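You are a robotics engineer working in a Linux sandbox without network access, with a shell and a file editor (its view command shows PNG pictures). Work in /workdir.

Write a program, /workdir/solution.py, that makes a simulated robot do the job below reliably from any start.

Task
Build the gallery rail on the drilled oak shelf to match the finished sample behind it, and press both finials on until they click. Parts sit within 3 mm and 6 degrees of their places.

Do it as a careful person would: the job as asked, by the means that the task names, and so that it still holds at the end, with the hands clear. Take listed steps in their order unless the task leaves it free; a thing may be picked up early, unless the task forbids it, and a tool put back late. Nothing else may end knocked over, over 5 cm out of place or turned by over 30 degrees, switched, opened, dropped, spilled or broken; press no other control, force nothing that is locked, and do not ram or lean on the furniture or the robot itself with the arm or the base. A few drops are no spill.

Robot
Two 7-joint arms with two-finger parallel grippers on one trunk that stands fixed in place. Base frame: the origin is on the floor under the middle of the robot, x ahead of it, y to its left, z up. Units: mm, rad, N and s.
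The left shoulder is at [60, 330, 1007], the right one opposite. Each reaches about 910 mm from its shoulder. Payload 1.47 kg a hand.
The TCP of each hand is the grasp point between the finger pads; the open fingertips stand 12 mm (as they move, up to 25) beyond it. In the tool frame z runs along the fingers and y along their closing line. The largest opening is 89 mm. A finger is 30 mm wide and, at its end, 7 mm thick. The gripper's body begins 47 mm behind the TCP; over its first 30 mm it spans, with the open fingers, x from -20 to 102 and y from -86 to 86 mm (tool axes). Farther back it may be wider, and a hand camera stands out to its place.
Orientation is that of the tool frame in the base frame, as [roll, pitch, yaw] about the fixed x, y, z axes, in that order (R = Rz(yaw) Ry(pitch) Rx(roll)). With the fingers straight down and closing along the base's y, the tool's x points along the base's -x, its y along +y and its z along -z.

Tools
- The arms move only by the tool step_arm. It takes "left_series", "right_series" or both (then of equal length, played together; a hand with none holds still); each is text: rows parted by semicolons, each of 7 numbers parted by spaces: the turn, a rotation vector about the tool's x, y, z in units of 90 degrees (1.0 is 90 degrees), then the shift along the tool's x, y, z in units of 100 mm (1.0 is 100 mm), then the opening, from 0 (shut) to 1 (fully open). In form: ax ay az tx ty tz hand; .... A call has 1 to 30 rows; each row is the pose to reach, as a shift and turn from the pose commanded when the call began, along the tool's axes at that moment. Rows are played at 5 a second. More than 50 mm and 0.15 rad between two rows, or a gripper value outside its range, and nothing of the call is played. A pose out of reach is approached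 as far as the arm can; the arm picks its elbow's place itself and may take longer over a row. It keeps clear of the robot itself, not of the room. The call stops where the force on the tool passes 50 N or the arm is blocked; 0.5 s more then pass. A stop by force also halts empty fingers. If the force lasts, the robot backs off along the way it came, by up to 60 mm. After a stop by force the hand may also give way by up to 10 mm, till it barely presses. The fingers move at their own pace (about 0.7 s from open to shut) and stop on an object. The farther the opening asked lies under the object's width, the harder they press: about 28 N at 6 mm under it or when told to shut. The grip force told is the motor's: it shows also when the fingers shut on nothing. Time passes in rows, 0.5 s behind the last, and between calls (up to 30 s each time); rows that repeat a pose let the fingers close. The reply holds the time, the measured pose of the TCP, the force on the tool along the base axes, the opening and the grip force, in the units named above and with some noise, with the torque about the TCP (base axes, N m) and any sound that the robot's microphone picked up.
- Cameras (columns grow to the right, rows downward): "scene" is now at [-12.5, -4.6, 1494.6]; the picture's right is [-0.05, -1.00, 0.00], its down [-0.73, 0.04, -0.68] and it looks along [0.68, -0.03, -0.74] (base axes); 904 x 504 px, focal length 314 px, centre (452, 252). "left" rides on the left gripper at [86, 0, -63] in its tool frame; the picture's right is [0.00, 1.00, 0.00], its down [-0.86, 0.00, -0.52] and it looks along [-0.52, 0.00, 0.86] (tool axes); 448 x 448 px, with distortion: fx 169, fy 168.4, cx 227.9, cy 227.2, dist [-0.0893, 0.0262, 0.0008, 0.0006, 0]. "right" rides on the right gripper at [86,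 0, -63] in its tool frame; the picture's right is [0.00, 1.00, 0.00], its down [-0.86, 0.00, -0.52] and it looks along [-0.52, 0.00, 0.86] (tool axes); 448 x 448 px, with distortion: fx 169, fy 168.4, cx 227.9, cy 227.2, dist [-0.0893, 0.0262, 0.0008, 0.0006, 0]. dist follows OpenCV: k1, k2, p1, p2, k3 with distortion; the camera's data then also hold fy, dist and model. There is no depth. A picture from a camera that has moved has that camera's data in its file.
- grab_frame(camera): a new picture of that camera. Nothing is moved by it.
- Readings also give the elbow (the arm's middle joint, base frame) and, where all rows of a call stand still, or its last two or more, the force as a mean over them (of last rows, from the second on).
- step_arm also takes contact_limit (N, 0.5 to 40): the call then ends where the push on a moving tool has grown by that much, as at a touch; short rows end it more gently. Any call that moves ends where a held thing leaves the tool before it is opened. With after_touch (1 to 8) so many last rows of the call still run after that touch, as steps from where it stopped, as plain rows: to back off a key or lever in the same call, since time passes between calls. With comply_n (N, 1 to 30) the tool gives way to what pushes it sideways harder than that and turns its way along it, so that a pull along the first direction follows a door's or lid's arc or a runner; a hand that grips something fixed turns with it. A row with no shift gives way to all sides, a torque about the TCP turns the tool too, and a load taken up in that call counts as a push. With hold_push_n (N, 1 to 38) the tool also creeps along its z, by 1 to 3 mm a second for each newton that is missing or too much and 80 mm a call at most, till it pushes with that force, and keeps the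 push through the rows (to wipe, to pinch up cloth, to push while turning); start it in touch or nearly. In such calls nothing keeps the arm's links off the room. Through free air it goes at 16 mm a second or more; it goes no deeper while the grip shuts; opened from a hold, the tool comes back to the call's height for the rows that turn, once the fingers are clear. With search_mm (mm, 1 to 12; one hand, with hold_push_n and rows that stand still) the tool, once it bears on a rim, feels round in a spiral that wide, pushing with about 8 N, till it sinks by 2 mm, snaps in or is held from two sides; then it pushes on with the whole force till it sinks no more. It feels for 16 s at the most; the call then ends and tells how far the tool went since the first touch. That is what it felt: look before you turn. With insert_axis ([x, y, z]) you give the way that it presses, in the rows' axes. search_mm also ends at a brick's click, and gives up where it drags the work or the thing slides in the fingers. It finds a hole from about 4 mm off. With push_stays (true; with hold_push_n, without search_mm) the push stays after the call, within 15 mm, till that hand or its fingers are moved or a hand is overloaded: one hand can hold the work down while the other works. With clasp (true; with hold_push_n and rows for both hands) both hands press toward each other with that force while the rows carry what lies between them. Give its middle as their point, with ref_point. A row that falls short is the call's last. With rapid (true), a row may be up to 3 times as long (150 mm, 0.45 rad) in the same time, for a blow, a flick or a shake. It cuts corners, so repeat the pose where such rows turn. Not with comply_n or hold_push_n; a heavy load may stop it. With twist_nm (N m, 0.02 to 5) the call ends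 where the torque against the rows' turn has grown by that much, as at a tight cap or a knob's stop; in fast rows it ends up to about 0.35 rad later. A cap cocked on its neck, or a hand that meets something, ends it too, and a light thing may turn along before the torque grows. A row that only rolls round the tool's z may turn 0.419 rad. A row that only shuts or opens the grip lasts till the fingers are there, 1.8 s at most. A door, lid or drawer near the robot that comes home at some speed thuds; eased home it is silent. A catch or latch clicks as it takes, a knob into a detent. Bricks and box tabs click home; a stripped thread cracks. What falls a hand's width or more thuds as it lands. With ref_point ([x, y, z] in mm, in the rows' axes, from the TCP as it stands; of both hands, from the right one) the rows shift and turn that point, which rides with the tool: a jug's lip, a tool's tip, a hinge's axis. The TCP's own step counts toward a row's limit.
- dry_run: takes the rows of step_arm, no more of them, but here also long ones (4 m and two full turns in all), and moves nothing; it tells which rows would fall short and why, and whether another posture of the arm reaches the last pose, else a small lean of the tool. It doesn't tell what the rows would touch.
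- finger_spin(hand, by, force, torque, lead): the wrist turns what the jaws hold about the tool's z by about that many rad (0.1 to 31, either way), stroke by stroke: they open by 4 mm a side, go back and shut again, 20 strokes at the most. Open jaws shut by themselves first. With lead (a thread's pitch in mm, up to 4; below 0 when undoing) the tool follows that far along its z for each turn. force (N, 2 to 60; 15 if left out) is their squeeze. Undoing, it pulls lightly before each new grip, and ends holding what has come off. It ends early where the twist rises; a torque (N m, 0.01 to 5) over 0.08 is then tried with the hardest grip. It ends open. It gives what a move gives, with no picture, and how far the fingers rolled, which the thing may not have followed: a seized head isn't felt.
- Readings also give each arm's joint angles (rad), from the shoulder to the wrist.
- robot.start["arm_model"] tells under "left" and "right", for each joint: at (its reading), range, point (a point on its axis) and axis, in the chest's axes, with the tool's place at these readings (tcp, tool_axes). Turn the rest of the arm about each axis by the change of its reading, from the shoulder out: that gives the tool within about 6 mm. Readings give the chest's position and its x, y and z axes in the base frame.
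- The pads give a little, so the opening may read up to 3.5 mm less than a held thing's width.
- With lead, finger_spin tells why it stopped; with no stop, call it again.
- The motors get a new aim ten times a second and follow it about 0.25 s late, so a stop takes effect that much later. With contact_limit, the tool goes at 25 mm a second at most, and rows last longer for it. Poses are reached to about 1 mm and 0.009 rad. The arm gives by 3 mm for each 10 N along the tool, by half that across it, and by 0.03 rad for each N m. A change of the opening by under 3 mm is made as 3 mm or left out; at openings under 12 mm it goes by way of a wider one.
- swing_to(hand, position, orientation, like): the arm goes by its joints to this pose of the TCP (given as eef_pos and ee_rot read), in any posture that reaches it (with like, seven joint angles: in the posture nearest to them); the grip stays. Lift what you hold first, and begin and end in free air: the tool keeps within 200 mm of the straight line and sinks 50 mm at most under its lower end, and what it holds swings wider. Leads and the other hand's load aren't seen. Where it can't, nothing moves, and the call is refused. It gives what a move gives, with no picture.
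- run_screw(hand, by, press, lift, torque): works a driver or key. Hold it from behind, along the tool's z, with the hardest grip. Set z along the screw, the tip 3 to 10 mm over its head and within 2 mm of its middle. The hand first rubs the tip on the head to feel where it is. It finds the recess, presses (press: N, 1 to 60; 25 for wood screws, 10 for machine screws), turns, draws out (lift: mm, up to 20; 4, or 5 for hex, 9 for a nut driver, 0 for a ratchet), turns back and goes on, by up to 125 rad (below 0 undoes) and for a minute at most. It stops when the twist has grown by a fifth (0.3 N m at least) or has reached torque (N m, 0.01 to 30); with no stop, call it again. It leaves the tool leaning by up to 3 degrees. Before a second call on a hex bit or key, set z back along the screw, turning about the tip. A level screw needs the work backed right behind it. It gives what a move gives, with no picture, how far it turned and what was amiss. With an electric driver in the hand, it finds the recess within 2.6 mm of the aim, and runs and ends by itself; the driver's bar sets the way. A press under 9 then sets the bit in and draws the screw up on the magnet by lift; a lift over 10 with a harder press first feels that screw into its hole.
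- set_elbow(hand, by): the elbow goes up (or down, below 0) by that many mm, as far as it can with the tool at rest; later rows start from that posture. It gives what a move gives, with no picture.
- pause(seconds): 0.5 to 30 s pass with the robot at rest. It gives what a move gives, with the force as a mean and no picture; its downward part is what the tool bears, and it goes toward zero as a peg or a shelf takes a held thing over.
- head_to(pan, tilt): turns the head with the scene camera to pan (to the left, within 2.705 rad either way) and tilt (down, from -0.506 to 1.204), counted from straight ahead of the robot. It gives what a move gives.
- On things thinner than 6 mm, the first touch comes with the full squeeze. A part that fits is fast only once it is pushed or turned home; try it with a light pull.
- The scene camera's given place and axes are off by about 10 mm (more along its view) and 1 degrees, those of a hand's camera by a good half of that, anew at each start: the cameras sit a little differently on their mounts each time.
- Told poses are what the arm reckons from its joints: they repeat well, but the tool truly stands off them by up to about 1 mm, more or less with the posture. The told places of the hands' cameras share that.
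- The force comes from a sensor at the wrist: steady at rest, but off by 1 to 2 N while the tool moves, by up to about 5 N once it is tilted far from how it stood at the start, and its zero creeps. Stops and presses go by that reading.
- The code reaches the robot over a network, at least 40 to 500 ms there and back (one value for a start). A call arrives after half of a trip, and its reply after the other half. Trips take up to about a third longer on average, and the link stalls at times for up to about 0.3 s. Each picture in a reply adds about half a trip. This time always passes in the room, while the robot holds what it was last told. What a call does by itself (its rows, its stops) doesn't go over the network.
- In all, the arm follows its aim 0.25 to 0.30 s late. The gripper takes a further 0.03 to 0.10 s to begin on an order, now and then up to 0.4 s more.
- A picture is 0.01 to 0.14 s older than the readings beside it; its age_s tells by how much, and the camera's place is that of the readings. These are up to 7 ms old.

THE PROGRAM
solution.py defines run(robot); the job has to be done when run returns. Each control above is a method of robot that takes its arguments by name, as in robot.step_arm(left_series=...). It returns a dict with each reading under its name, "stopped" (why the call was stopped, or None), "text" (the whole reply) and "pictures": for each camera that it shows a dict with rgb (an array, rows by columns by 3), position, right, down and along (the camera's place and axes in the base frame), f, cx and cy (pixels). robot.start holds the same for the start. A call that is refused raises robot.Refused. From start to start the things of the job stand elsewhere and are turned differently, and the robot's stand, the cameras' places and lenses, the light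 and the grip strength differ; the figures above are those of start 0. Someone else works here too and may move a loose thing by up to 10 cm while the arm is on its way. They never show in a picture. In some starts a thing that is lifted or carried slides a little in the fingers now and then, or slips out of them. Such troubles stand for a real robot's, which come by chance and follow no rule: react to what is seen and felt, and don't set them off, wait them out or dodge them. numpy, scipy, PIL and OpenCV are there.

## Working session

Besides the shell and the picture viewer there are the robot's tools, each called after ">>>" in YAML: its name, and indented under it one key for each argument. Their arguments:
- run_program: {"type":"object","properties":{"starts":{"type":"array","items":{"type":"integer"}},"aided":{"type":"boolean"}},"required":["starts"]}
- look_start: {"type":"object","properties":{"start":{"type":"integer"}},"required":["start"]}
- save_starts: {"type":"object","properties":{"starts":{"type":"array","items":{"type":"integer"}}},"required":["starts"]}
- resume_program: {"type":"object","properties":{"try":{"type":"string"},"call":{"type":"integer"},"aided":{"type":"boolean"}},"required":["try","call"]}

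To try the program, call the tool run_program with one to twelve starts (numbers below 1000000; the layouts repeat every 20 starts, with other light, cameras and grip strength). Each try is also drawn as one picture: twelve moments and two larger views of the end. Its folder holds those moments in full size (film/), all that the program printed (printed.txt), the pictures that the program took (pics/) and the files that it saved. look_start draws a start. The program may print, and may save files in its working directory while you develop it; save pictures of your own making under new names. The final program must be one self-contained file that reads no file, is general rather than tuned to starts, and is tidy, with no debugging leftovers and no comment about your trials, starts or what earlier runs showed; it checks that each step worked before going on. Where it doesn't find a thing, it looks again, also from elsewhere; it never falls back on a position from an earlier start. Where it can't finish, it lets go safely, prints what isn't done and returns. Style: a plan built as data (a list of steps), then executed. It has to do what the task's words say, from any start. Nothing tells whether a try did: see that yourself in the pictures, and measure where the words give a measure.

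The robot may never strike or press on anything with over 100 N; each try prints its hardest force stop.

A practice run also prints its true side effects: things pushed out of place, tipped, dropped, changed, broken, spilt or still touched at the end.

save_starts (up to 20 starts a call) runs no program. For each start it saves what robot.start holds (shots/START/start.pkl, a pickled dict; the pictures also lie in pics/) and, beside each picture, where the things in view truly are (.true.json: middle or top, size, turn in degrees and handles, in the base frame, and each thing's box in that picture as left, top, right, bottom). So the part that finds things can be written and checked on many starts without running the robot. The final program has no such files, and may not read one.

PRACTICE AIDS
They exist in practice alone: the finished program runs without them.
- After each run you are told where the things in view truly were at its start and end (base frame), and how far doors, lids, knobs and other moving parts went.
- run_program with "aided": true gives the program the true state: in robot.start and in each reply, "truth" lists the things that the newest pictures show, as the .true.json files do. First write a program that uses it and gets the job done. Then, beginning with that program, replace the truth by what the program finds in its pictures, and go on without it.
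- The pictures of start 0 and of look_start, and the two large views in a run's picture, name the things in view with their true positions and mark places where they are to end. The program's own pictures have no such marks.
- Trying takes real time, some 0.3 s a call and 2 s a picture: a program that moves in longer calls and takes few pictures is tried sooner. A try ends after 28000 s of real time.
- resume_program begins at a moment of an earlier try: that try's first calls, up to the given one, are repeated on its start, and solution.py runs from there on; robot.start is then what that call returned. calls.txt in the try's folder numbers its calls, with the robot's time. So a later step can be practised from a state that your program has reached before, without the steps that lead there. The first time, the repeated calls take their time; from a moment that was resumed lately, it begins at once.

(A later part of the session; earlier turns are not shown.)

```bash
cd /workdir; cat dev/src/60_bench* dev/src/70_plan*
```

```text
# ---------------------------------------------------------------- the bench: what is where

TABLE_GUESS, CLUTTER_HEIGHT = 740.0, 110.0
FAINT, HUNCH, SURE = 0.45, 0.62, 0.85


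class Bench:
    """Finds the parts and keeps track of them."""

    def __init__(self, robot):
        self.arms = [Arm(robot, "left"), Arm(robot, "right")]
        self.things, self.shelf, self.rack = [], None, None
        self.table, self.clutter = TABLE_GUESS, np.zeros(CHART_SHAPE, bool)
        self.failed_grips = []

    @property
    def resting(self):
        return [thing for thing in self.things if not isinstance(thing.carrier, Arm)]

    @property
    def floor(self):
        """The height that an empty hand keeps above on its way."""
        return max([self.table + 90] + [thing.corners[:, 2].max() for thing in self.resting]) + 14

    def relief(self):
        """The chart of heights that a loaded hand keeps above on its way."""
        chart = np.maximum(relief_of(self.resting, self.table), self.table + CLUTTER_HEIGHT * self.clutter)
        return ndimage.maximum_filter(chart, 13) + 12

    def others(self, thing):
        return [other for other in self.things if other is not thing]

    def use(self, arm):
        for other in self.arms:
            if other is not arm:
                other.park(self.floor)

    def look_from(self, arm, position, yaw=None, lean=20):
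        self.use(arm)
        position = np.array(position, float)
        pose = arm.eye(position, arm.bearing(position) if yaw is None else yaw, lean)
        arm.travel(pose, min(self.floor, pose[2, 3]), FULL_GAP)
        return arm.look()

    def overview(self, arm, shift=0.0):
        return [self.look_from(arm, (640 + shift, arm.sign * y + shift, self.table + 300)) for y in (400, 130)]

    @staticmethod
    def nearest(views, point, count=1):
        """The views of one camera that show a point best."""
        views = sorted(views, key=lambda view: norm(view.camera[:3, 3] - point) + 1e3 * ~view.shows(point[None])[0])
        return [view for view in views if view.arm is views[0].arm][:count]

    # ------------------------------------------------------------ the first look

    def survey(self):
        """Finds the shelf, fits each camera's seat on it, then finds the rack and all parts."""
        for arm in self.arms:
            arm.park(self.floor)
        views = [view for arm in self.arms for view in self.calibrate(arm)]
        for shift in (40, -40, None):
            if self.find_rack(views):
                break
            if shift is None:
                raise Trouble("the rack was not found")
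            views = [view for arm in self.arms for view in self.overview(arm, shift)]
        self.map_clutter(views, 50)
        self.find_missing(views)
        self.map_clutter(views, 10)

    def calibrate(self, arm):
        for shift in (0, 40, -40):
            views = self.overview(arm, shift)
            level = self.table + SHELF_HEIGHT
            _, middle, yaw = match(woodiness(plan_view(views, level)), 160, 400)
            guesses = [frame((*middle, level), yaw + turn) for turn in (0, 180)]
            pose, share = best_fit(SHELF, guesses, views[1:], [], np.array([20, 20, 20, 1, 1, 5]), spans=(16, 8, 4, 2))
            note("shelf", steps_of(pose), share)  #D
            if share > 0.8:
                break
        else:
            raise Trouble("the shelf was not found")
        shelf, side = Thing(SHELF, frame((*pose[:2, 3], level), heading(pose[:, 0]))), arm.sign
        close = [self.look_from(arm, shelf.pose[:3, 3] + (x, side * y, z), side * yaw, lean)
                 for x, y, z, yaw, lean in ((-70, 20, 210, -20, 20), (-30, 60, 190, 65, 15),
                                            (0, 80, 170, -15, -12), (-50, 90, 210, -95, 42))]
        shelf.local, share = fit(shelf, views[1:] + close, [], np.array([10, 10, 10, 0.2, 0.2, 5]),
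                                 spans=(16, 8, 4, 2, 2), mount_spread=np.array([8, 8, 15, 1, 1, 1]))
        note("calibrated", arm.side, steps_of(shelf.pose), share, steps_of(arm.mount))  #D
        if share < 0.7:
            raise Trouble(f"the {arm.side} camera could not be fitted to the shelf")
        if self.shelf is None:
            self.shelf, self.table = shelf, shelf.pose[2, 3] - SHELF_HEIGHT
            self.things.append(shelf)
        else:
            arm.offset = self.shelf.pose[:3, 3] - shelf.pose[:3, 3]
            arm.aim = frame(arm.offset) @ arm.aim
            arm.read(arm.reply)
            for view in views:
                view.tool = frame(arm.offset) @ view.tool
        return views

    def find_rack(self, views):
        """Finds the rack, and tells the dark posts in it from the spindles."""
        chart = woodiness(plan_view(views, self.table + RACK_HEIGHT))
        blank(chart, self.shelf, 7)
        _, middle, yaw = match(chart, 84, 200)
        self.rack = Thing(RACK, frame((*middle, self.table + RACK_HEIGHT), yaw))
        pegs = [Thing(POST, frame(hole), self.rack) for hole in RACK_HOLES]
        view, = self.nearest(views, self.rack.middle)
        self.rack.local, share = fit(self.rack, [view], pegs, LOOSE)
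        note("rack", steps_of(self.rack.pose), share)  #D
        if share < 0.6:
            return False
        light = [sample(view.rgb, view.pixels(place(peg.pose, np.outer((38, 42, 46), UP)))[None])[..., 0].mean()
                 for peg in pegs]
        note("peg light", np.array(light))  #D
        for index in np.argsort(light)[PARTS[POST]:]:
            pegs[index].kind = SPINDLE
        self.things += [self.rack] + pegs
        return True

    def map_clutter(self, views, least):
        """Charts whatever is at least so wide and is neither table, mat nor a known thing."""
        rgb = plan_view(views, self.table)
        clutter = np.uint8((woodiness(rgb) > 0.8) | (rgb[..., 1] > 1.6 * np.median(rgb[..., 1])))
        for thing in self.things:
            blank(clutter, thing, 35)
        self.clutter = cv2.morphologyEx(clutter, cv2.MORPH_OPEN, np.ones([int(least / CELL)] * 2, np.uint8)) > 0

    def room(self, points, ignore=None):
        """How far points on the table lie from anything that is not bare table."""
        bare = np.uint8(~self.clutter)
        for thing in self.others(ignore):
            blank(bare, thing, 0)
        return look_up(ndimage.distance_transform_edt(np.pad(bare[1:-1, 1:-1], 1)) * CELL, points)

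    # ------------------------------------------------------------ looking again

    def grounded(self, kind, pose):
        return raised(pose, max(0, self.table - place(pose, kind.corners)[:, 2].min()))

    def refresh(self, thing, views):
        """Measures a loose part anew; tells whether it is about where it was believed to be."""
        pose, share = fit(thing, views, self.others(thing), LOOSE)
        note("refresh", thing.kind.name, steps_of(frame(-thing.middle) @ pose @ inv(thing.pose) @ frame(thing.middle)), share)  #D
        found = share > (0.4 if thing.carrier else 0.7)
        if found:
            thing.put(self.grounded(thing.kind, pose), thing.carrier)
        return found

    def refresh_base(self, base, views, point):
        """The same for shelf or rack, exact at one point: the camera may be a little off in height and tilt."""
        pivot = frame(point)
        pose, share = fit(base, views, self.others(base), ASLANT, pivot)
        step = steps_of(inv(pivot) @ pose @ inv(base.pose) @ pivot)
        note("refresh", base.kind.name, step, share)  #D
        if share > 0.4:
            base.local = pivot @ nudge(step * [1, 1, 0, 0, 0, 1]) @ inv(pivot) @ base.pose
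        return share > 0.4

    @staticmethod
    def is_there(thing, views):
        """Whether a peg hides the dark dot of its hole, or a finial the pale rail round its pin."""
        rings = [thing.pose[:3, 3] + np.c_[radius * RING[::2], np.zeros(12)] for radius in (1.2, 6.8)]
        colours = [sample(view.rgb, view.pixels(np.array(rings))) for view in views
                   if view.shows(rings[0]).all() and unit(view.camera[:3, 3] - rings[0][0])[2] > 0.6]
        if thing.kind is FINIAL:
            signs = [np.median(redness(outer)) / 0.016 for _, outer in colours]
        else:
            signs = [np.median(inner[:, 0]) / np.sort(outer[:, 0])[2] / 0.62 for inner, outer in colours]
        note("   there?", thing.kind.name, thing.pose[:3, 3], np.array(signs))  #D
        return not signs or np.median(signs) > 1

    def free_holes(self, kind):
        """The spots in the shelf and the rack that no peg is known to stand in."""
        spots = [Thing(kind, frame(hole), base) for base, holes in ((self.shelf, SHELF.holes), (self.rack, RACK_HOLES))
                 for hole in holes]
        return [spot for spot in spots if not any(thing.pegged and same_place(thing, spot) for thing in self.things)]

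    def take_stock(self, shift, seats):
        """Looks the whole bench over, forgets the parts that are gone and searches for all that are missing."""
        views = []
        for arm in sorted(self.arms, key=lambda arm: arm.parked):
            spots = [self.shelf.middle + (0, arm.sign * y, 0) for y in (20, 130)]
            spots += [self.rack.middle] if self.rack.middle[1] * arm.sign > 0 else []
            views += [self.look_from(arm, (x + shift / 2, y + shift / 2, self.floor + 112)) for x, y, _ in spots]
            views += self.overview(arm, shift)
        for base in (self.shelf, self.rack):
            self.find_base(base, views)
        for thing in [thing for thing in self.things if thing.kind in PARTS]:
            near = self.nearest(views, thing.middle, 2)
            if thing.rough or not (thing.carrier or self.refresh(thing, near)):
                self.things.remove(thing)
            elif thing.carrier and thing.kind is FINIAL and not self.is_there(thing, near):
                self.things.remove(thing)
        self.find_missing(views, seats)

    def find_base(self, base, views):
        """Follows the shelf or the rack to where it now stands."""
        if self.refresh_base(base, self.nearest(views, base.middle, 2), base.middle):
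            return
        chart = woodiness(plan_view(views, base.pose[2, 3]))
        blank(chart, self.rack if base is self.shelf else self.shelf, 7)
        _, middle, yaw = match(chart, *np.ptp(base.kind.corners, axis=0)[:2])
        before, turn = base.local, wrap(2 * (yaw - heading(base.pose[:, 0]))) / 2
        base.local = frame((*middle, before[2, 3]), heading(before[:, 0]) + turn)
        if not self.refresh_base(base, self.nearest(views, base.middle, 2), base.middle):
            base.local = before
            raise Trouble(f"the {base.kind.name} was not found")

    def find_missing(self, views, seats=()):
        """Searches for the parts that are not accounted for, the large ones first."""
        wood = np.max([woodiness(plan_view(views, self.table + height)) for height in (10, 30)], axis=0) > 0.5
        wood &= ~ndimage.binary_dilation(self.clutter, iterations=8)
        cells = AREA[0] + 2 * CELL * np.argwhere(wood[::2, ::2])
        for kind, count in PARTS.items():
            for _ in range(count - sum(thing.kind is kind for thing in self.things)):
                self.find(kind, views, cells, [seat for seat in seats if seat.kind is kind])

    def find(self, kind, views, cells, seats):
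        """Follows up the leads to one part. It may also have dropped into a hole, or onto one of the seats."""
        if kind in PEGS:
            seats = [spot for spot in self.free_holes(kind) if self.is_there(spot, views)]
        elif kind is FINIAL:
            seats = [seat for seat in seats if self.is_there(seat, self.nearest(views, seat.middle, 2))]
        found = [(HUNCH, Thing(kind, seat.local, seat.carrier, rough=not kind.round)) for seat in seats]
        for lead, spot in Search(kind, views, self.things, self.table).leads(cells, 4):
            if lead > FAINT:
                score, thing = self.examine(kind, spot)
                note("lead", kind.name, lead, spot, "->", score, thing.middle, thing.pose[2, :3], "rough" * thing.rough)  #D
                found += [(score, thing)] if score > FAINT else []
                if score - self.doubt(thing) > SURE:
                    break
        if found:
            self.things.append(max(found, key=lambda lead: lead[0] - self.doubt(lead[1]))[1])
        note("FOUND" if found else "NOT FOUND", kind.name, self.things[-1].middle, self.things[-1].carrier and "seat")  #D

    def doubt(self, thing):
        """Grows with each time that the fingers failed to take something at about that place."""
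        return 0.09 * sum(norm(pose[:2, 3] - thing.middle[:2]) < 45 for pose in self.failed_grips)

    def examine(self, kind, spot):
        """Looks at a lead from close by: how sure it is that the part lies there, and the part as measured."""
        arm = min(self.arms, key=lambda arm: norm(arm.shoulder - spot[:3]))
        views = [self.look_from(arm, (*(spot[:2] + 45 * side), self.floor + 112)) for side in RING[4::8]]
        search = Search(kind, views, self.things, self.table)
        (score, spot), bed = max(((search.hone(spot, bed), bed) for bed in kind.beds), key=lambda lead: lead[0][0])
        thing = Thing(kind, poses_of(spot[None])[0] @ bed, rough=True)
        if abs(spot[2] - self.table) < 6 and abs(spot[4]) < 900 / search.length:
            guesses = [frame((*spot[:2], self.table), spot[3] + turn) @ bed for bed in kind.beds
                       for turn in range(0, 360, 45 if kind is FINIAL else 180)]
            pose, share = best_fit(kind, guesses, views, self.things, LOOSE, spans=(6, 3, 2, 2))
            note("   fit", share, pose[2])  #D
            if share > 0.75:
                return 1.0, Thing(kind, self.grounded(kind, pose))
        return score, thing


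# ---------------------------------------------------------------- choosing arm, grip and way

Leg = namedtuple("Leg", "cost arm thing grip goal spot", defaults=[None] * 5)
HOVER, RELAY_COST = 55.0, 2.0


def cheapest(legs):
    return min(legs, key=lambda leg: leg.cost, default=Leg(np.inf))


class Planner(Bench):
    """Finds the easiest way to move a part. A leg is one move with one grip, from where it is to a spot."""

    def crowding(self, tools, thing, width, gap):
        """How little room the hand has round a thing at each of a stack of tool poses; infinite if it has none."""
        shut = place(tools, np.vstack([corners(box) for box in hand_boxes(width)]))
        clear = shut[..., 2] - self.table
        for base in (self.shelf, self.rack):
            clear = np.minimum(clear, box_distance(place(inv(base.pose), shut), base.kind.boxes))
        free = (clear[:, :64].min(axis=1) > 1.2) & (clear[:, 64:].min(axis=1) > 6)
        cost = np.where(free, 0.0, np.inf)
        solid = np.vstack([place(other.pose, other.kind.skin) for other in self.others(thing)])
        coarse = self.clutter[::4, ::4]
        cells = AREA[0] + CELL * 4 * np.argwhere(coarse & ~ndimage.binary_erosion(coarse))
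        unknown = np.vstack([np.c_[cells, np.full(len(cells), self.table + height)] for height in (50, 100, 150)])
        for points, least, wanted in ((solid, 1.5, 8.0), (unknown, -np.inf, 12.0)):
            points = points[box_distance(points[:, :2], [np.percentile(tools[:, :2, 3], (0, 100), axis=0)]) < 170]
            if len(points) and free.any():
                space = box_distance(place(np.float32(inv(tools[free])), np.float32(points)), hand_boxes(gap)).min(axis=1)
                cost[free] += np.where(space < least, np.inf, np.minimum(np.maximum(0, 1 - space / wanted) ** 2, 3))
        return cost

    def access(self, thing, spot, ways):
        """For each arm and grip, how awkward it is to hold the thing at a spot, and the tool's best pose for it."""
        tools = standings(spot)[None] @ np.array([way.local for way in ways])[:, None]
        strain = np.array([np.maximum(arm.strain(tools), arm.strain(raised(tools, HOVER))) for arm in self.arms])
        cost = np.where(strain > 1.5, np.inf, strain + [(arm.posture(tools)[2] / 200) ** 2 for arm in self.arms])
        for size in {(way.width, way.gap) for way in ways}:
            chosen = np.isfinite(cost).any(axis=0) & np.array([[(way.width, way.gap) == size] for way in ways])
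            if chosen.any():
                cost[:, chosen] += self.crowding(tools[chosen], thing, *size)
        return cost.min(axis=2), tools[np.arange(len(ways)), cost.argmin(axis=2)]

    def legs(self, thing, starts, ways, ends, only=None):
        """The easiest leg from each start to one of the ends, which are given as (spot, cost of going on from there)."""
        ends = [(spot, rest) for spot, rest in ends if rest < np.inf]
        if not (ends and ways):
            return [Leg(np.inf)] * len(starts)
        tips = thing.kind is FINIAL and not starts[0].upright and not ends[0][0].rough
        arrivals = [self.access(thing, tipped(spot) if tips else spot, ways) for spot, _ in ends]
        onward = np.array([cost + rest for (cost, _), (_, rest) in zip(arrivals, ends)]) + [way.cost for way in ways]
        found = []
        for start in starts:
            cost, takes = self.access(thing, start, ways)
            cost[[only not in (None, arm) for arm in self.arms]] = np.inf
            total = cost + self.misgiving(takes) + onward
            end, arm, way = np.unravel_index(np.argmin(total), total.shape)
            grip, spot = ways[way]._replace(local=inv(start.pose) @ takes[arm, way]), ends[end][0]
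            goal = Thing(thing.kind, None)
            goal.put(arrivals[end][1][arm, way] @ inv(grip.local), spot.carrier)
            found.append(Leg(total.min(), self.arms[arm], thing, grip, goal, spot))
        return found

    def misgiving(self, tools):
        """A cost for the tool poses that are much like one at which a grip failed."""
        return sum(2.0 * (norm((tools - pose)[..., :3, :] * [25, 25, 25, 1], axis=(-2, -1)) < 12)
                   for pose in self.failed_grips)

    def routes(self, thing, starts, goals, relay=True):
        """The first leg of the easiest way to one of the goals, from each of some spots that the thing may have."""
        ends = [(goal, 0.0) for goal in goals if thing.kind is not FINIAL or starts[0].upright]
        stops = self.stops(thing) if relay else []
        if stops:
            ends += [(stop, RELAY_COST + leg.cost) for stop, leg in zip(stops, self.routes(thing, stops, goals, False))]
        return self.legs(thing, starts, fine_grips(thing.kind, starts[0].upright), ends)

    def stops(self, thing):
        """Where a part can be set down on its way, to be taken anew."""
        kind = thing.kind
        if kind is LONG_RAIL:
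            height = PEG_BODY + RAIL_HEIGHT * 0.75
            return [Thing(kind, frame((x, 5, height), 90, 1.1), self.shelf) for x in (0, 30, 55)]
        if kind is FINIAL:
            points = np.array([(x, y, self.table) for x in (540, 590) for y in range(-160, 161, 80)])
            return [Thing(kind, frame(point)) for point in points[self.room(points, thing) > 35]]
        spots = self.free_holes(kind) if kind in PEGS else [
            Thing(kind, frame((18 * np.cos(np.radians(yaw)) ** 2, y, 0), yaw), self.shelf)
            for y in (-72, 0, 72) for yaw in range(0, 360, 30)]
        return [spot for spot in spots if self.is_free(spot, self.others(thing))]

    @staticmethod
    def is_free(spot, things):
        return all(box_distance(place(inv(spot.pose) @ thing.pose, thing.kind.skin), spot.kind.boxes).min() > 6
                   for thing in things if thing.kind in PARTS)

    def table_spots(self, thing, bed):
        """Roomy spots on the bare table, left, right and midway, for a part on one of its beds, with their costs."""
        yaws, zones = range(0, 360, 30), np.arange(-450, 451, 25)[:36].reshape(3, -1)
        poses = np.array([[[frame((x, y, self.table), yaw) for x in range(535, 760, 20) for y in zone]
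                           for zone in zones] for yaw in yaws]) @ bed
        room = self.room(place(poses, thing.kind.skin[::4]), thing).min(axis=-1)
        distance = norm(poses[..., :3, 3] - thing.pose[:3, 3], axis=-1)
        cost = np.where(room > 10, 3 * np.maximum(0, 1 - room / 50) ** 2 + distance / 500, np.inf)
        cost += np.maximum(0, poses[..., 0, 3] - 620) / 300
        return [(Thing(thing.kind, row[np.argmin(costs)], rough=True), costs.min())
                for row, costs in zip(poses.reshape(-1, *poses.shape[2:]), cost.reshape(-1, cost.shape[2]))
                if costs.min() < np.inf]

    def table_leg(self, thing, bed, ways, goals, arm=None):
        """The easiest leg onto the bare table, to a spot from where the part can be brought on."""
        ends = self.table_spots(thing, bed)
        spots = [spot for spot, _ in ends]
        if not spots:
            return Leg(np.inf)
        onward = [self.handover(thing, spot)[0] for spot in spots] if spots[0].overturned else \
            self.routes(thing, spots, goals)
        ends = [(spot, cost + min(leg.cost, 15)) for (spot, cost), leg in zip(ends, onward)]
        return self.legs(thing, [Thing(thing.kind, thing.pose, rough=True)], ways, ends, arm)[0]

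    def handover(self, rail, spot):
        """How best to take a rail at a spot so that passing it on turns it upward; the taker's grip; the new bed."""
        found = []
        for (index, giver), yaw in itertools.product(enumerate(self.arms), (0, 180)):
            give, take, turned = passing_grips(spot, giver.sign, yaw)
            if turned[2, 2] > spot.bed[2, 2] + 0.5:
                found.append((Leg(self.access(rail, spot, [give])[0][index, 0], giver, rail, give), take, turned))
        return min(found, key=lambda option: option[0].cost)
```

```bash
cd /workdir; cat dev/src/80_work* dev/src/90_run* dev/shim.py dev/t_res.py
```

```text
# ---------------------------------------------------------------- handling

ENTRY = {SPINDLE: 10.0, POST: 10.0, SHORT_RAIL: 24.0, LONG_RAIL: 17.0, FINIAL: 10.0}
PAD = np.array([[-15.0, 0, 25], [15, 0, 25]])
FIRM = np.array([0.6, 0.8, 0.6, 0.3, 0.7, 0.3])
SLACK = np.array([3.0, 0.8, 3.0, 1.0, 8.0, 0.3])
WIGGLES = [(1, 0), (-1, 1), (-1, -1), (1, -1)]
RETRIES = np.vstack([(0, 0), 2 * RING[::8], (0, 0), 2 * RING[4::8], 3.6 * RING[::3]])
NEST = 10.0


class Handler(Planner):
    """Takes, carries, puts down and presses."""
    origin = None

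    # ------------------------------------------------------------ taking

    def pick(self, arm, thing, grip):
        kind = thing.kind
        self.use(arm)
        away = -(thing.pose @ grip.local)[:3, 2] if thing.rough and kind is FINIAL else UP
        hover = frame(HOVER * away) @ thing.pose @ grip.local
        extra = max(0, arm.shortfall(hover, self.relief(), FULL_GAP))
        arm.travel(raised(hover, extra), self.floor, FULL_GAP)
        views = [arm.look()]
        if thing.carrier and not self.refresh_base(thing.carrier, views, thing.middle):
            raise Trouble(f"the {thing.carrier.kind.name} is not where it was")
        if not (thing.pegged or thing.rough or self.refresh(thing, views)):
            self.things.remove(thing)
            raise Trouble(f"the {kind.name} is not where it was")
        goal = thing.pose @ grip.local
        above = max(thing.corners[:, 2].max() - place(goal, PAD)[:, 2].min(), 0) + (8 if thing.rough else 4)
        arm.follow([arm.aim], grip.gap, rest=2)
        arm.follow([frame(HOVER * away) @ goal, frame((above + 8) * away) @ goal], stride=20)
        arm.settle(frame(above * away) @ goal, PAD.mean(axis=0), 0.6)
        if not self.close_on(arm, goal, away, grip, 7.0 if thing.rough else 3.5):
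            self.things.remove(thing)
            self.failed_grips.append(goal)
            raise Trouble(f"the fingers did not get hold of the {kind.name}")
        self.origin = Thing(kind, thing.local, thing.carrier)
        arm.take(thing)
        if thing.rough:
            if not arm.follow([frame((25 if away is UP else HOVER) * away + 3 * UP) @ arm.aim], stride=5, contact_limit=10):
                raise Trouble(f"the {kind.name} is caught")
        else:
            arm.follow([raised(arm.aim, 4), raised(arm.aim, 14)])

    @staticmethod
    def close_on(arm, goal, away, grip, slack):
        """Goes the last bit to a grip and shuts the fingers; tells whether they met the part and nothing else."""
        if not arm.follow([frame(away * (away @ (goal - arm.pose)[:3, 3])) @ arm.aim], stride=5, contact_limit=6):
            note("touched at", away @ (arm.pose - goal)[:3, 3], arm.force)  #D
            if away @ (arm.pose - goal)[:3, 3] > slack:
                return False
            arm.follow([frame(1.5 * away) @ arm.aim])
        arm.grip(0)
        note("gripped", arm.opening, arm.force, steps_of(inv(goal) @ arm.pose))  #D
        return (grip.width - 2.5 if slack < 5 else 4) < arm.opening < grip.width + 6

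    def lookout(self, arm, near):
        """A pose like the given one and near it, in which the load hangs low over bare table."""
        thing = arm.load
        shifts = np.array([(x, y, 0) for x in range(-312, 97, 12) for y in range(-240, 241, 12)], float)
        poses = np.tile(near, (len(shifts), 1, 1))
        poses[:, :3, 3] += shifts
        poses[:, 2, 3] += arm.shortfall(poses, self.relief()) + 1
        eyes, points = (poses @ arm.mount)[:, None, :3, 3], place(poses @ thing.local, thing.kind.skin[::7])
        behind = eyes + (points - eyes) * (eyes[..., 2:] - self.table) / (eyes - points)[..., 2:]
        room = self.room(np.concatenate([behind, points], axis=1), thing)
        cost = norm(shifts, axis=1) + 2 * poses[:, 2, 3] + 100 * arm.strain(poses)
        return poses[np.argmin(cost + 25 * np.maximum(0, 16 - room).mean(axis=1))]

    def check_load(self, arm, goal, doubtful):
        """Looks at the held part against bare table near its goal, to learn how it sits in the fingers.

        Seen from its end, a round part shows little of its tilt, so there a poor fit is no ground for doubt.
        """
        thing, kind = arm.load, arm.load.kind
        arm.travel(self.lookout(arm, goal.pose @ inv(thing.local)), self.relief())
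        if arm.slid:
            arm.rise(SLIDE)
        view, others = arm.look(), self.others(thing)
        pads = view.tool @ frame((0, 0, fingertip(kind.width) - 9))
        pose, share = fit(thing, [view], others, FIRM, pads)
        note("in hand", steps_of(inv(pads) @ pose @ inv(thing.pose) @ pads), share, "at", thing.middle)  #D
        end_on = kind.round and unit(view.camera[:3, 3] - thing.middle) @ thing.pose[:3, 2] > 0.93
        if doubtful or arm.slid or share < 0.7 and not end_on:
            swivels = np.arange(-2, 3) * 600 / np.ptp(kind.corners, axis=0).max()
            guesses = [pads @ frame(lean=swivel) @ inv(pads) @ raised(thing.pose, -slide)
                       for slide in (-5, 0, 6, 12, 18) for swivel in swivels]
            other, better = best_fit(kind, guesses, [view], others, SLACK, pivot=pads)
            note("in hand, slack", steps_of(inv(pads) @ other @ inv(thing.pose) @ pads), better)  #D
            if better > max(share + 0.15 * (not arm.slid), 0.65):
                pose, share = other, better
        if share > 0.4:
            thing.put(pose, arm)
        arm.slid = False
        return view

    # ------------------------------------------------------------ putting

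    def aim_at(self, arm, goal, entry, doubtful):
        """Measures load and goal anew, and leaves the load hanging over the goal."""
        thing = arm.load
        view = self.check_load(arm, goal, doubtful)
        arm.travel(raised(goal.pose @ inv(thing.local), entry + 30), self.relief())
        if goal.carrier and not self.refresh_base(goal.carrier, [arm.look()], goal.middle):
            raise Trouble(f"the {goal.carrier.kind.name} is not where it was")
        arm.tare()
        if thing.kind in PEGS:
            self.gauge_peg(arm, goal, view)

    def gauge_peg(self, arm, goal, view):
        """Touches the top beside the hole, which tells how far the peg's foot hangs down."""
        peg, entry = arm.load, ENTRY[arm.load.kind]
        aside = 8 * unit((goal.carrier.middle - goal.middle) * [1, 1, 0])
        arm.follow([frame(aside + (0, 0, entry + 10)) @ goal.pose @ inv(peg.local)], rest=2)
        if arm.touch(24) and not arm.slid:
            error = peg.pose[2, 3] - goal.pose[2, 3] - entry
            note("flat off by", error)  #D
            peg.put(raised(peg.pose, -error), arm)
            if abs(error) > 2:
                seen = Thing(peg.kind, view.tool @ peg.local)
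                foot = frame(seen.pose[:3, 3] - entry * seen.pose[:3, 2], tool_angles(view.tool)[0])
                pose, share = fit(seen, [view], self.others(peg), SLACK * [1, 1, 0.03, 1, 1, 1], foot)
                note("in hand, pinned", steps_of(inv(foot) @ pose @ inv(seen.pose) @ foot), share)  #D
                peg.local = inv(view.tool) @ pose if share > 0.65 else peg.local
        arm.rise(goal.pose[2, 3] + entry + 6 - peg.pose[2, 3])

    @staticmethod
    def seat(arm, goal, entry):
        """Lowers the load, going where a chamfer pushes it; tells whether it went all the way down."""
        height = entry + 4
        for count, wiggle in enumerate(2 * WIGGLES):
            if not arm.touch(height + 7) or arm.slid:
                break
            height, push = arm.load.pose[2, 3] - goal.pose[2, 3], arm.force - arm.zero
            note("put at", steps_of(inv(goal.pose) @ arm.load.pose), arm.opening)  #D
            if height < 4:
                return height > -4
            entered = height < entry - 1.2
            drag = -0.27 * push[2] * unit((arm.pose[:3, 3] - arm.shoulder)[:2])
            deflected = norm(push[:2] - drag) > 0.2 * push[2] + 0.2 and norm(push[:2]) > 0.25 * push[2]
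            if not (entered or deflected and count < 2):
                break
            arm.follow([frame((*(unit(push[:2]) if deflected else wiggle), 3)) @ arm.aim], rest=1)
        return False

    def put_down(self, arm, goal, entry):
        """Brings the load onto its place; entry is the height above it at which pins and holes first meet."""
        thing = arm.load
        for attempt, shift in enumerate(RETRIES):
            if attempt % 4 == 0 or arm.slid:
                self.aim_at(arm, goal, entry, attempt > 0)
            if arm.slid:
                continue
            key = place(thing.local, np.array([[0, 0, thing.kind.foot]]))[0]
            pose = frame((*shift, entry + 4)) @ goal.pose @ inv(thing.local)
            arm.settle(pose, key, 0.4 if entry else 2, 0.15 if thing.kind is LONG_RAIL else 0.4)
            note("put", np.array(shift), "from", steps_of(inv(goal.pose) @ thing.pose))  #D
            if self.seat(arm, goal, entry):
                return
            height = thing.pose[2, 3] - goal.pose[2, 3]
            arm.slid |= not -4 < height < entry + 3
            arm.rise(max(entry + 6 - height, 6))
        raise Trouble(f"the {thing.kind.name} would not go onto its place")

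    def let_go(self, arm, spot, gap):
        thing, arm.load = arm.load, None
        thing.local, thing.carrier, thing.rough = spot.local, spot.carrier, spot.rough
        arm.aim[2, 3] = arm.pose[2, 3]
        arm.grip(gap)
        arm.rise(45)

    def lay(self, arm, above):
        """Lowers the load from a pose just over the table until it touches, and lets go."""
        thing = arm.load
        arm.travel(above, self.relief())
        arm.rise(-35, stride=2, contact_limit=3)
        self.let_go(arm, Thing(thing.kind, thing.pose, rough=True), arm.opening + OPEN_BY)

    def unload(self, arm):
        """Gets a hand empty and clear: a peg goes back into its hole, any other part onto the table."""
        with suppress(Trouble):
            if arm.holding and self.origin.pegged:
                self.put_down(arm, self.origin, ENTRY[arm.load.kind])
                self.let_go(arm, self.origin, arm.opening + OPEN_BY)
        with suppress(Trouble):
            if arm.holding:
                self.lay(arm, self.lookout(arm, arm.aim))
        if arm.load:
            self.things.remove(arm.load)
            arm.load = None
        if not arm.parked:
            arm.grip(arm.gap or arm.opening + OPEN_BY)
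            arm.rise(50)
            arm.park(self.floor)

    def pass_over(self, giver, taker, grip):
        """Passes a rail from one hand to the other, which comes at it from a quarter turn further round."""
        rail = giver.load
        giver.travel(tool((580, 0, self.floor + 50), roll=-45 * giver.sign), self.relief())
        goal = rail.pose @ grip.local
        taker.travel(goal @ frame((0, 0, -60)), self.floor, grip.gap)
        if not self.close_on(taker, goal, -goal[:3, 2], grip, 3.5):
            taker.grip(grip.gap)
            taker.follow([goal @ frame((0, 0, -60))])
            self.use(giver)
            raise Trouble(f"the {rail.kind.name} could not be passed to the other hand")
        taker.take(rail)
        giver.load = None
        giver.grip(giver.opening + OPEN_BY)
        giver.follow([giver.aim @ frame((0, 0, -60))])
        self.use(taker)

    def press_on(self, finial):
        """Presses on a finial with its top nested between the fingertips until it clicks; tells whether it did."""
        ways = [Grip(tool((0, 0, 15), 0, 0, roll) @ frame((0, 0, -7 - fingertip(NEST))), (roll / 25) ** 2, NEST, 3 * NEST)
                for roll in range(-35, 36, 5)]
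        cost, poses = self.access(finial, finial, ways)
        index = np.unravel_index(np.argmin(cost + [way.cost for way in ways]), cost.shape)
        arm, pose = self.arms[index[0]], poses[index]
        self.use(arm)
        arm.travel(raised(pose, 30), self.floor, NEST)
        arm.settle(raised(pose, 7), PAD.mean(axis=0), 0.8)
        arm.follow([arm.aim], rest=2)
        zero, clicked, moving = arm.force, False, True
        while moving and not clicked and arm.pose[2, 3] > pose[2, 3] - 12 and arm.force[2] - zero[2] < 44:
            drift, step = (arm.pose - pose)[:2, 3], 3 if arm.force[2] - zero[2] < 36 else 1.5
            moving = arm.follow([frame((*-0.5 * drift, -step)) @ arm.aim], rest=2) and arm.aim[2, 3] > pose[2, 3] - 60
            clicked = any(sound in arm.reply.get("heard", "") for sound in ("snap", "click"))
            note("press", tool_angles(pose), arm.aim[2, 3] - pose[2, 3], arm.pose[:3, 3] - pose[:3, 3], arm.force - zero, arm.opening)  #D
        arm.follow([raised(pose, 2)], stride=10)
        arm.follow([raised(pose, 40)], 3 * NEST)
        return clicked


# ---------------------------------------------------------------- the job

MOVES, MISHAPS = 70, 14


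class Step:
    """Something to do for one of some goals on the shelf. Steps of one stage may be done in any order."""

    def __init__(self, stage, text, action, goals):
        self.stage, self.text, self.action, self.goals = stage, text, action, goals
        self.kind, self.thing = goals[0].kind, None


class Builder(Handler):
    """Works through a plan, and picks up again after a mishap."""
    plan = ()

    @property
    def todo(self):
        return [step for step in self.plan if step.thing not in self.things]

    @property
    def stage(self):
        return [step for step in self.todo if step.stage == self.todo[0].stage]

    @property
    def unplaced(self):
        return [thing for thing in self.things if thing.kind in PARTS and all(thing is not s.thing for s in self.plan)]

    def goals_for(self, kind):
        return [goal for step in self.todo if step.kind is kind for goal in step.goals]

    def build(self, plan):
        self.plan, mishaps, stocked = plan, 0, True
        for _ in range(MOVES):
            if not self.todo or mishaps > MISHAPS:
                return
            try:
                if not stocked:
                    seats = [step.goals[0] for step in self.stage if step.action is Builder.bring]
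                    self.take_stock((0, 40, -40)[(mishaps - 1) % 3], seats)
                    stocked = True
                checkpoint(self)  #D
                self.advance()
            except Trouble as trouble:
                print(f"Mishap: {trouble}.")
                note("TROUBLE", trouble)  #D
                mishaps, stocked = mishaps + 1, False
                for arm in sorted(self.arms, key=lambda arm: arm.parked):
                    self.unload(arm)

    def advance(self):
        """Makes the most urgent move that there is a way for."""
        needed = [thing for thing in self.unplaced if any(thing.kind is step.kind for step in self.stage)]
        moves = [(Builder.clear_away, thing) for thing in self.unplaced if thing.rough and self.doubt(thing) < 0.15]
        moves += [(step.action, step) for step in self.stage]
        moves += [(Builder.turn_over, thing) for thing in needed if thing.overturned and not thing.rough]
        moves += [(Builder.clear_away, thing) for thing in needed if not thing.pegged]
        if not any(move(self, subject) for move, subject in moves):
            raise Trouble(f"no way to {self.todo[0].text}")

    def bring(self, step):
        """Brings a part to the step's goal, or one leg nearer to it."""
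        things = [thing for thing in self.unplaced if thing.kind is step.kind and not (thing.rough or thing.overturned)]
        leg = Leg(np.inf)
        for relay in (False, True):
            for thing in things if leg.cost > RELAY_COST else ():
                in_the_way = [other for other in self.unplaced if other is not thing]
                goals = [goal for goal in step.goals if self.is_free(goal, in_the_way)]
                leg = cheapest([leg] + self.routes(thing, [thing], goals, relay))
        if leg.cost == np.inf:
            return False
        report(step.text, leg)  #D
        arm, thing = leg.arm, leg.thing
        met = [step for step in self.stage if step.kind is thing.kind and same_place(step.goals[0], leg.spot)]
        self.pick(arm, thing, leg.grip)
        self.put_down(arm, leg.goal, ENTRY[thing.kind] if met or thing.kind in PEGS else 0.0)
        self.let_go(arm, leg.spot, leg.grip.gap)
        if thing.kind.round and thing.carrier:
            arm.grip(FULL_GAP)
            if not self.is_there(thing, [arm.look()]):
                self.things.remove(thing)
                raise Trouble(f"the {thing.kind.name} did not stay where it was put")
        for step in met:
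            step.thing = thing
        return True

    def press(self, step):
        finial = next(thing for thing in self.things if thing.kind is FINIAL and same_place(thing, step.goals[0]))
        if not self.press_on(finial):
            raise Trouble("a finial did not click")
        step.thing = finial
        return True

    def clear_away(self, thing):
        """Lays a part on a roomy spot of the bare table."""
        ways = rough_grips(thing.kind, thing.bed)
        cost, takes = self.access(thing, Thing(thing.kind, thing.pose, rough=True), ways)
        cost = (cost + self.misgiving(takes)).min(axis=0) + [way.cost for way in ways]
        ways = [ways[index] for index in np.argsort(cost)[:24] if cost[index] < np.inf]
        leg = self.table_leg(thing, thing.bed, ways, self.goals_for(thing.kind)) if ways else Leg(np.inf)
        if leg.cost < np.inf:
            report("clear away", leg)  #D
            thing.rough = True
            self.pick(leg.arm, thing, leg.grip)
            self.lay_out(leg)
        return leg.cost < np.inf

    def turn_over(self, rail):
        """Gives a rail that lies on its side or back a quarter turn."""
        leg, grip, bed = self.handover(rail, rail)
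        if leg.cost < np.inf:
            note("===== turn over", leg.arm.side, rail.pose[2, :3], leg.cost)  #D
            taker = next(arm for arm in self.arms if arm is not leg.arm)
            self.pick(leg.arm, rail, leg.grip)
            self.pass_over(leg.arm, taker, grip)
            self.lay_out(self.table_leg(rail, bed, [grip], self.goals_for(rail.kind), taker))
        return leg.cost < np.inf

    def lay_out(self, leg):
        """Ends a leg onto the table, and measures the part there."""
        if leg.cost == np.inf:
            raise Trouble("there is no room on the table")
        thing, bed = leg.thing, leg.spot.bed
        self.lay(leg.arm, raised(leg.goal.pose @ inv(thing.local), 15))
        self.things.remove(thing)
        there = leg.spot.pose @ inv(bed)
        score, thing = self.examine(thing.kind, np.r_[there[:3, 3], heading(there[:, 0]), 0])
        note("laid", score, thing.middle, thing.pose[2, :3], thing.rough)  #D
        if thing.rough:
            raise Trouble(f"the {thing.kind.name} is not where it was laid")
        self.things.append(thing)


def make_plan(bench):
    """Pegs first, from the far end toward the rack; the short rails lie under the long one's laps."""
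    def goals(kind, *poses):
        return [Thing(kind, pose, bench.shelf) for pose in poses]

    plan = []
    for hole in sorted(SHELF.holes, key=lambda hole: -norm(place(bench.shelf.pose, hole[None]) - bench.rack.middle)):
        kind = POST if hole[0] < 0 and abs(hole[1]) > 150 else SPINDLE
        plan.append(Step(1, f"stand a {kind.name}", Builder.bring, goals(kind, frame(hole))))
    for y in (-180, 180):
        plan.append(Step(2, "lay a short rail", Builder.bring, goals(SHORT_RAIL, frame((0, y, PEG_BODY)))))
    either_way = [frame((-62, 0, PEG_BODY), yaw) for yaw in (90, -90)]
    plan.append(Step(3, "lay the long rail", Builder.bring, goals(LONG_RAIL, *either_way)))
    for stage, y in ((4, -180), (6, 180)):
        seat = goals(FINIAL, frame((-62, y, PEG_BODY + RAIL_HEIGHT)))
        plan.append(Step(stage, "set a finial on its post", Builder.bring, seat))
        plan.append(Step(stage + 1, "press a finial home", Builder.press, seat))
    return plan


def run(robot):
    robot = _Log(robot)  #D
    builder = Builder(robot)
    try:
        builder.survey()
        builder.build(make_plan(builder))
        for arm in builder.arms:
            arm.park(builder.floor)
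    except Trouble as trouble:
        print(f"Gave up: {trouble}.")
    finally:  #D
        robot.dump()  #D
    for step in builder.todo:
        print(f"Not done: {step.text}.")


# ======================= dev shim =======================
import pickle as _pk, time as _time
np.set_printoptions(precision=2, suppress=True, linewidth=170)
class _Log:
    def __init__(s, robot):
        s._r = robot; s.start = robot.start; s.Refused = robot.Refused; s.n = 0; s.last = robot.start; s.calls = 0; s.truth = robot.start.get('truth'); s.moves=[]
    def __getattr__(s, name):
        f = getattr(s._r, name)
        def g(**kw):
            if name == 'step_arm' and s.__dict__.get('drop_in') is not None and 'contact_limit' not in kw:
                key = [k for k in kw if k.endswith('series')][0]; rows = kw[key].split('; ')
                if float(rows[-1].split()[-1]) > 0.01: s.drop_in = None
                elif len(rows) > s.drop_in:
                    n, s.drop_in = s.drop_in, None; gap = (s.last[key[:-6] + 'opening'] + 5) / 88.7
                    rows = rows[:n] + [rows[n].rsplit(' ', 1)[0] + ' %.3f' % gap] * 2 + rows[n:n + 3]
                    rows += [rows[-1]] * 2
                    kw = {key: '; '.join(rows[:30])}; note('   DEV DROP after row', n)
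                else: s.drop_in -= len(rows)
            d = f(**kw); s.calls += 1
            if d.get('truth') is not None: s.truth = d['truth']
            if name == 'grab_frame':
                st = {k: v for k, v in s.last.items() if k not in ('pictures', 'truth', 'arm_model')}
                _pk.dump({'pictures': d['pictures'], 'state': st, 'truth': d.get('truth'), 'calls': s.calls}, open('v%03d.pkl' % s.n, 'wb')); s.n += 1
            elif 'left_eef_pos' in d:
                s.last = d
                s.moves.append((s.calls, name, kw, {k: v for k, v in d.items() if k not in ('pictures', 'arm_model')}))
                extra = {k: v for k, v in d.items() if not k.startswith(('left', 'right', 'chest', 'head', 'time', 'text', 'pictures', 'truth', 'stop'))}
                if extra: note('   extra', extra)
                if d['stopped'] and 'as much as was asked' not in d['stopped']: note('   STOP', d['stopped'][:90])
            return d
        return g
    def dump(s): _pk.dump(s.moves, open('moves.pkl', 'wb'))
_LOG=[None]
_oi=_Log.__init__
def _ni(s,r): _oi(s,r); _LOG[0]=s
_Log.__init__=_ni
def note(*a):
    L=_LOG[0]
    a=[('%.2f'%x if isinstance(x,(float,np.floating)) else x) for x in a]
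    if L is None: print(*a); return
    with open('log.txt','a') as f: print('[c%d v%d t%.0f]'%(L.calls,L.n,L.last['time']),*a,file=f)
def _kinds(): return {k.name:k for k in (SPINDLE,POST,FINIAL,SHORT_RAIL,LONG_RAIL,SHELF,RACK)}
def checkpoint(b):
    L=_LOG[0]
    if L is None: return
    objs=list(b.arms)+list(b.things)
    class P(_pk.Pickler):
        def persistent_id(s,o):
            if isinstance(o,(Turned,Plank)): return ('kind',o.name)
            if isinstance(o,_Log): return ('robot',0)
            if isinstance(o,type) and o.__name__ in ('Arm','Thing','Builder','View','Step'): return ('class',o.__name__)
            if o is Builder.bring or o is Builder.press: return ('action',o.__name__)
            return None
        def reducer_override(s,o):
            if isinstance(o,(Arm,Thing,Builder,View,Step)):
                d=dict(o.__dict__)
                if 'reply' in d: d['reply']={k:v for k,v in d['reply'].items() if k not in ('pictures','truth')}
                import copyreg
                return (copyreg._reconstructor,(type(o),object,None),d)
            return NotImplemented
    with open('ck%04d.pkl'%(L.calls+getattr(L,'base',0) if 'base' in L.__dict__ else L.calls),'wb') as f: P(f).dump(b)
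def restore(path,robot):
    class U(_pk.Unpickler):
        def persistent_load(s,p):
            return _kinds()[p[1]] if p[0]=='kind' else robot if p[0]=='robot' else getattr(Builder,p[1]) if p[0]=='action' else globals()[p[1]]
    b=U(open(path,'rb')).load()
    if isinstance(robot,_Log):
        robot.calls=int(path[-8:-4]); robot.last=max((a.reply for a in b.arms),key=lambda r:r['time'])
    return b
def bare_arm(robot,side):
    S0=_pk.load(open('/workdir/shots/0/start.pkl','rb')); real=robot.start
    robot.start=S0; a=Arm(robot,side); robot.start=real
    a.read(robot.pause(seconds=0.5)); a.aim=a.pose; a.gap=0
    return a
def true_near(arm):
    T=arm.robot.grab_frame(camera=arm.side)['truth']; T=T['things'] if isinstance(T,dict) else T
    t=min([t for t in T if 'shelf' not in t['name']],key=lambda t:np.linalg.norm(np.array(t['centre'])-arm.pose[:3,3]))
    return '%s %s tilt %s rel %s shelf %s'%(t['name'],t['centre'],t['tilt'],np.array(t['centre'])-arm.pose[:3,3],T[0]['centre'])

def truth_of(robot):
    T=robot.truth; return T['things'] if isinstance(T,dict) else T

def report(text,leg):
    note("=====",text,"%.2f"%leg.cost,leg.arm.side,leg.thing.middle,tool_angles(leg.thing.pose@leg.grip.local),"grip",leg.grip.local[:3,3],leg.grip.gap,"->",leg.goal.middle,tool_angles(leg.goal.pose@leg.grip.local))

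def run(robot):
    robot = _Log(robot)
    builder = restore(CK, robot)
    try:
        builder.build(builder.plan)
        for arm in builder.arms:
            arm.park(builder.floor)
    except Trouble as trouble:
        print(f"Gave up: {trouble}.")
    finally:
        robot.dump()
    for step in builder.todo:
        print(f"Not done: {step.text}.")
```

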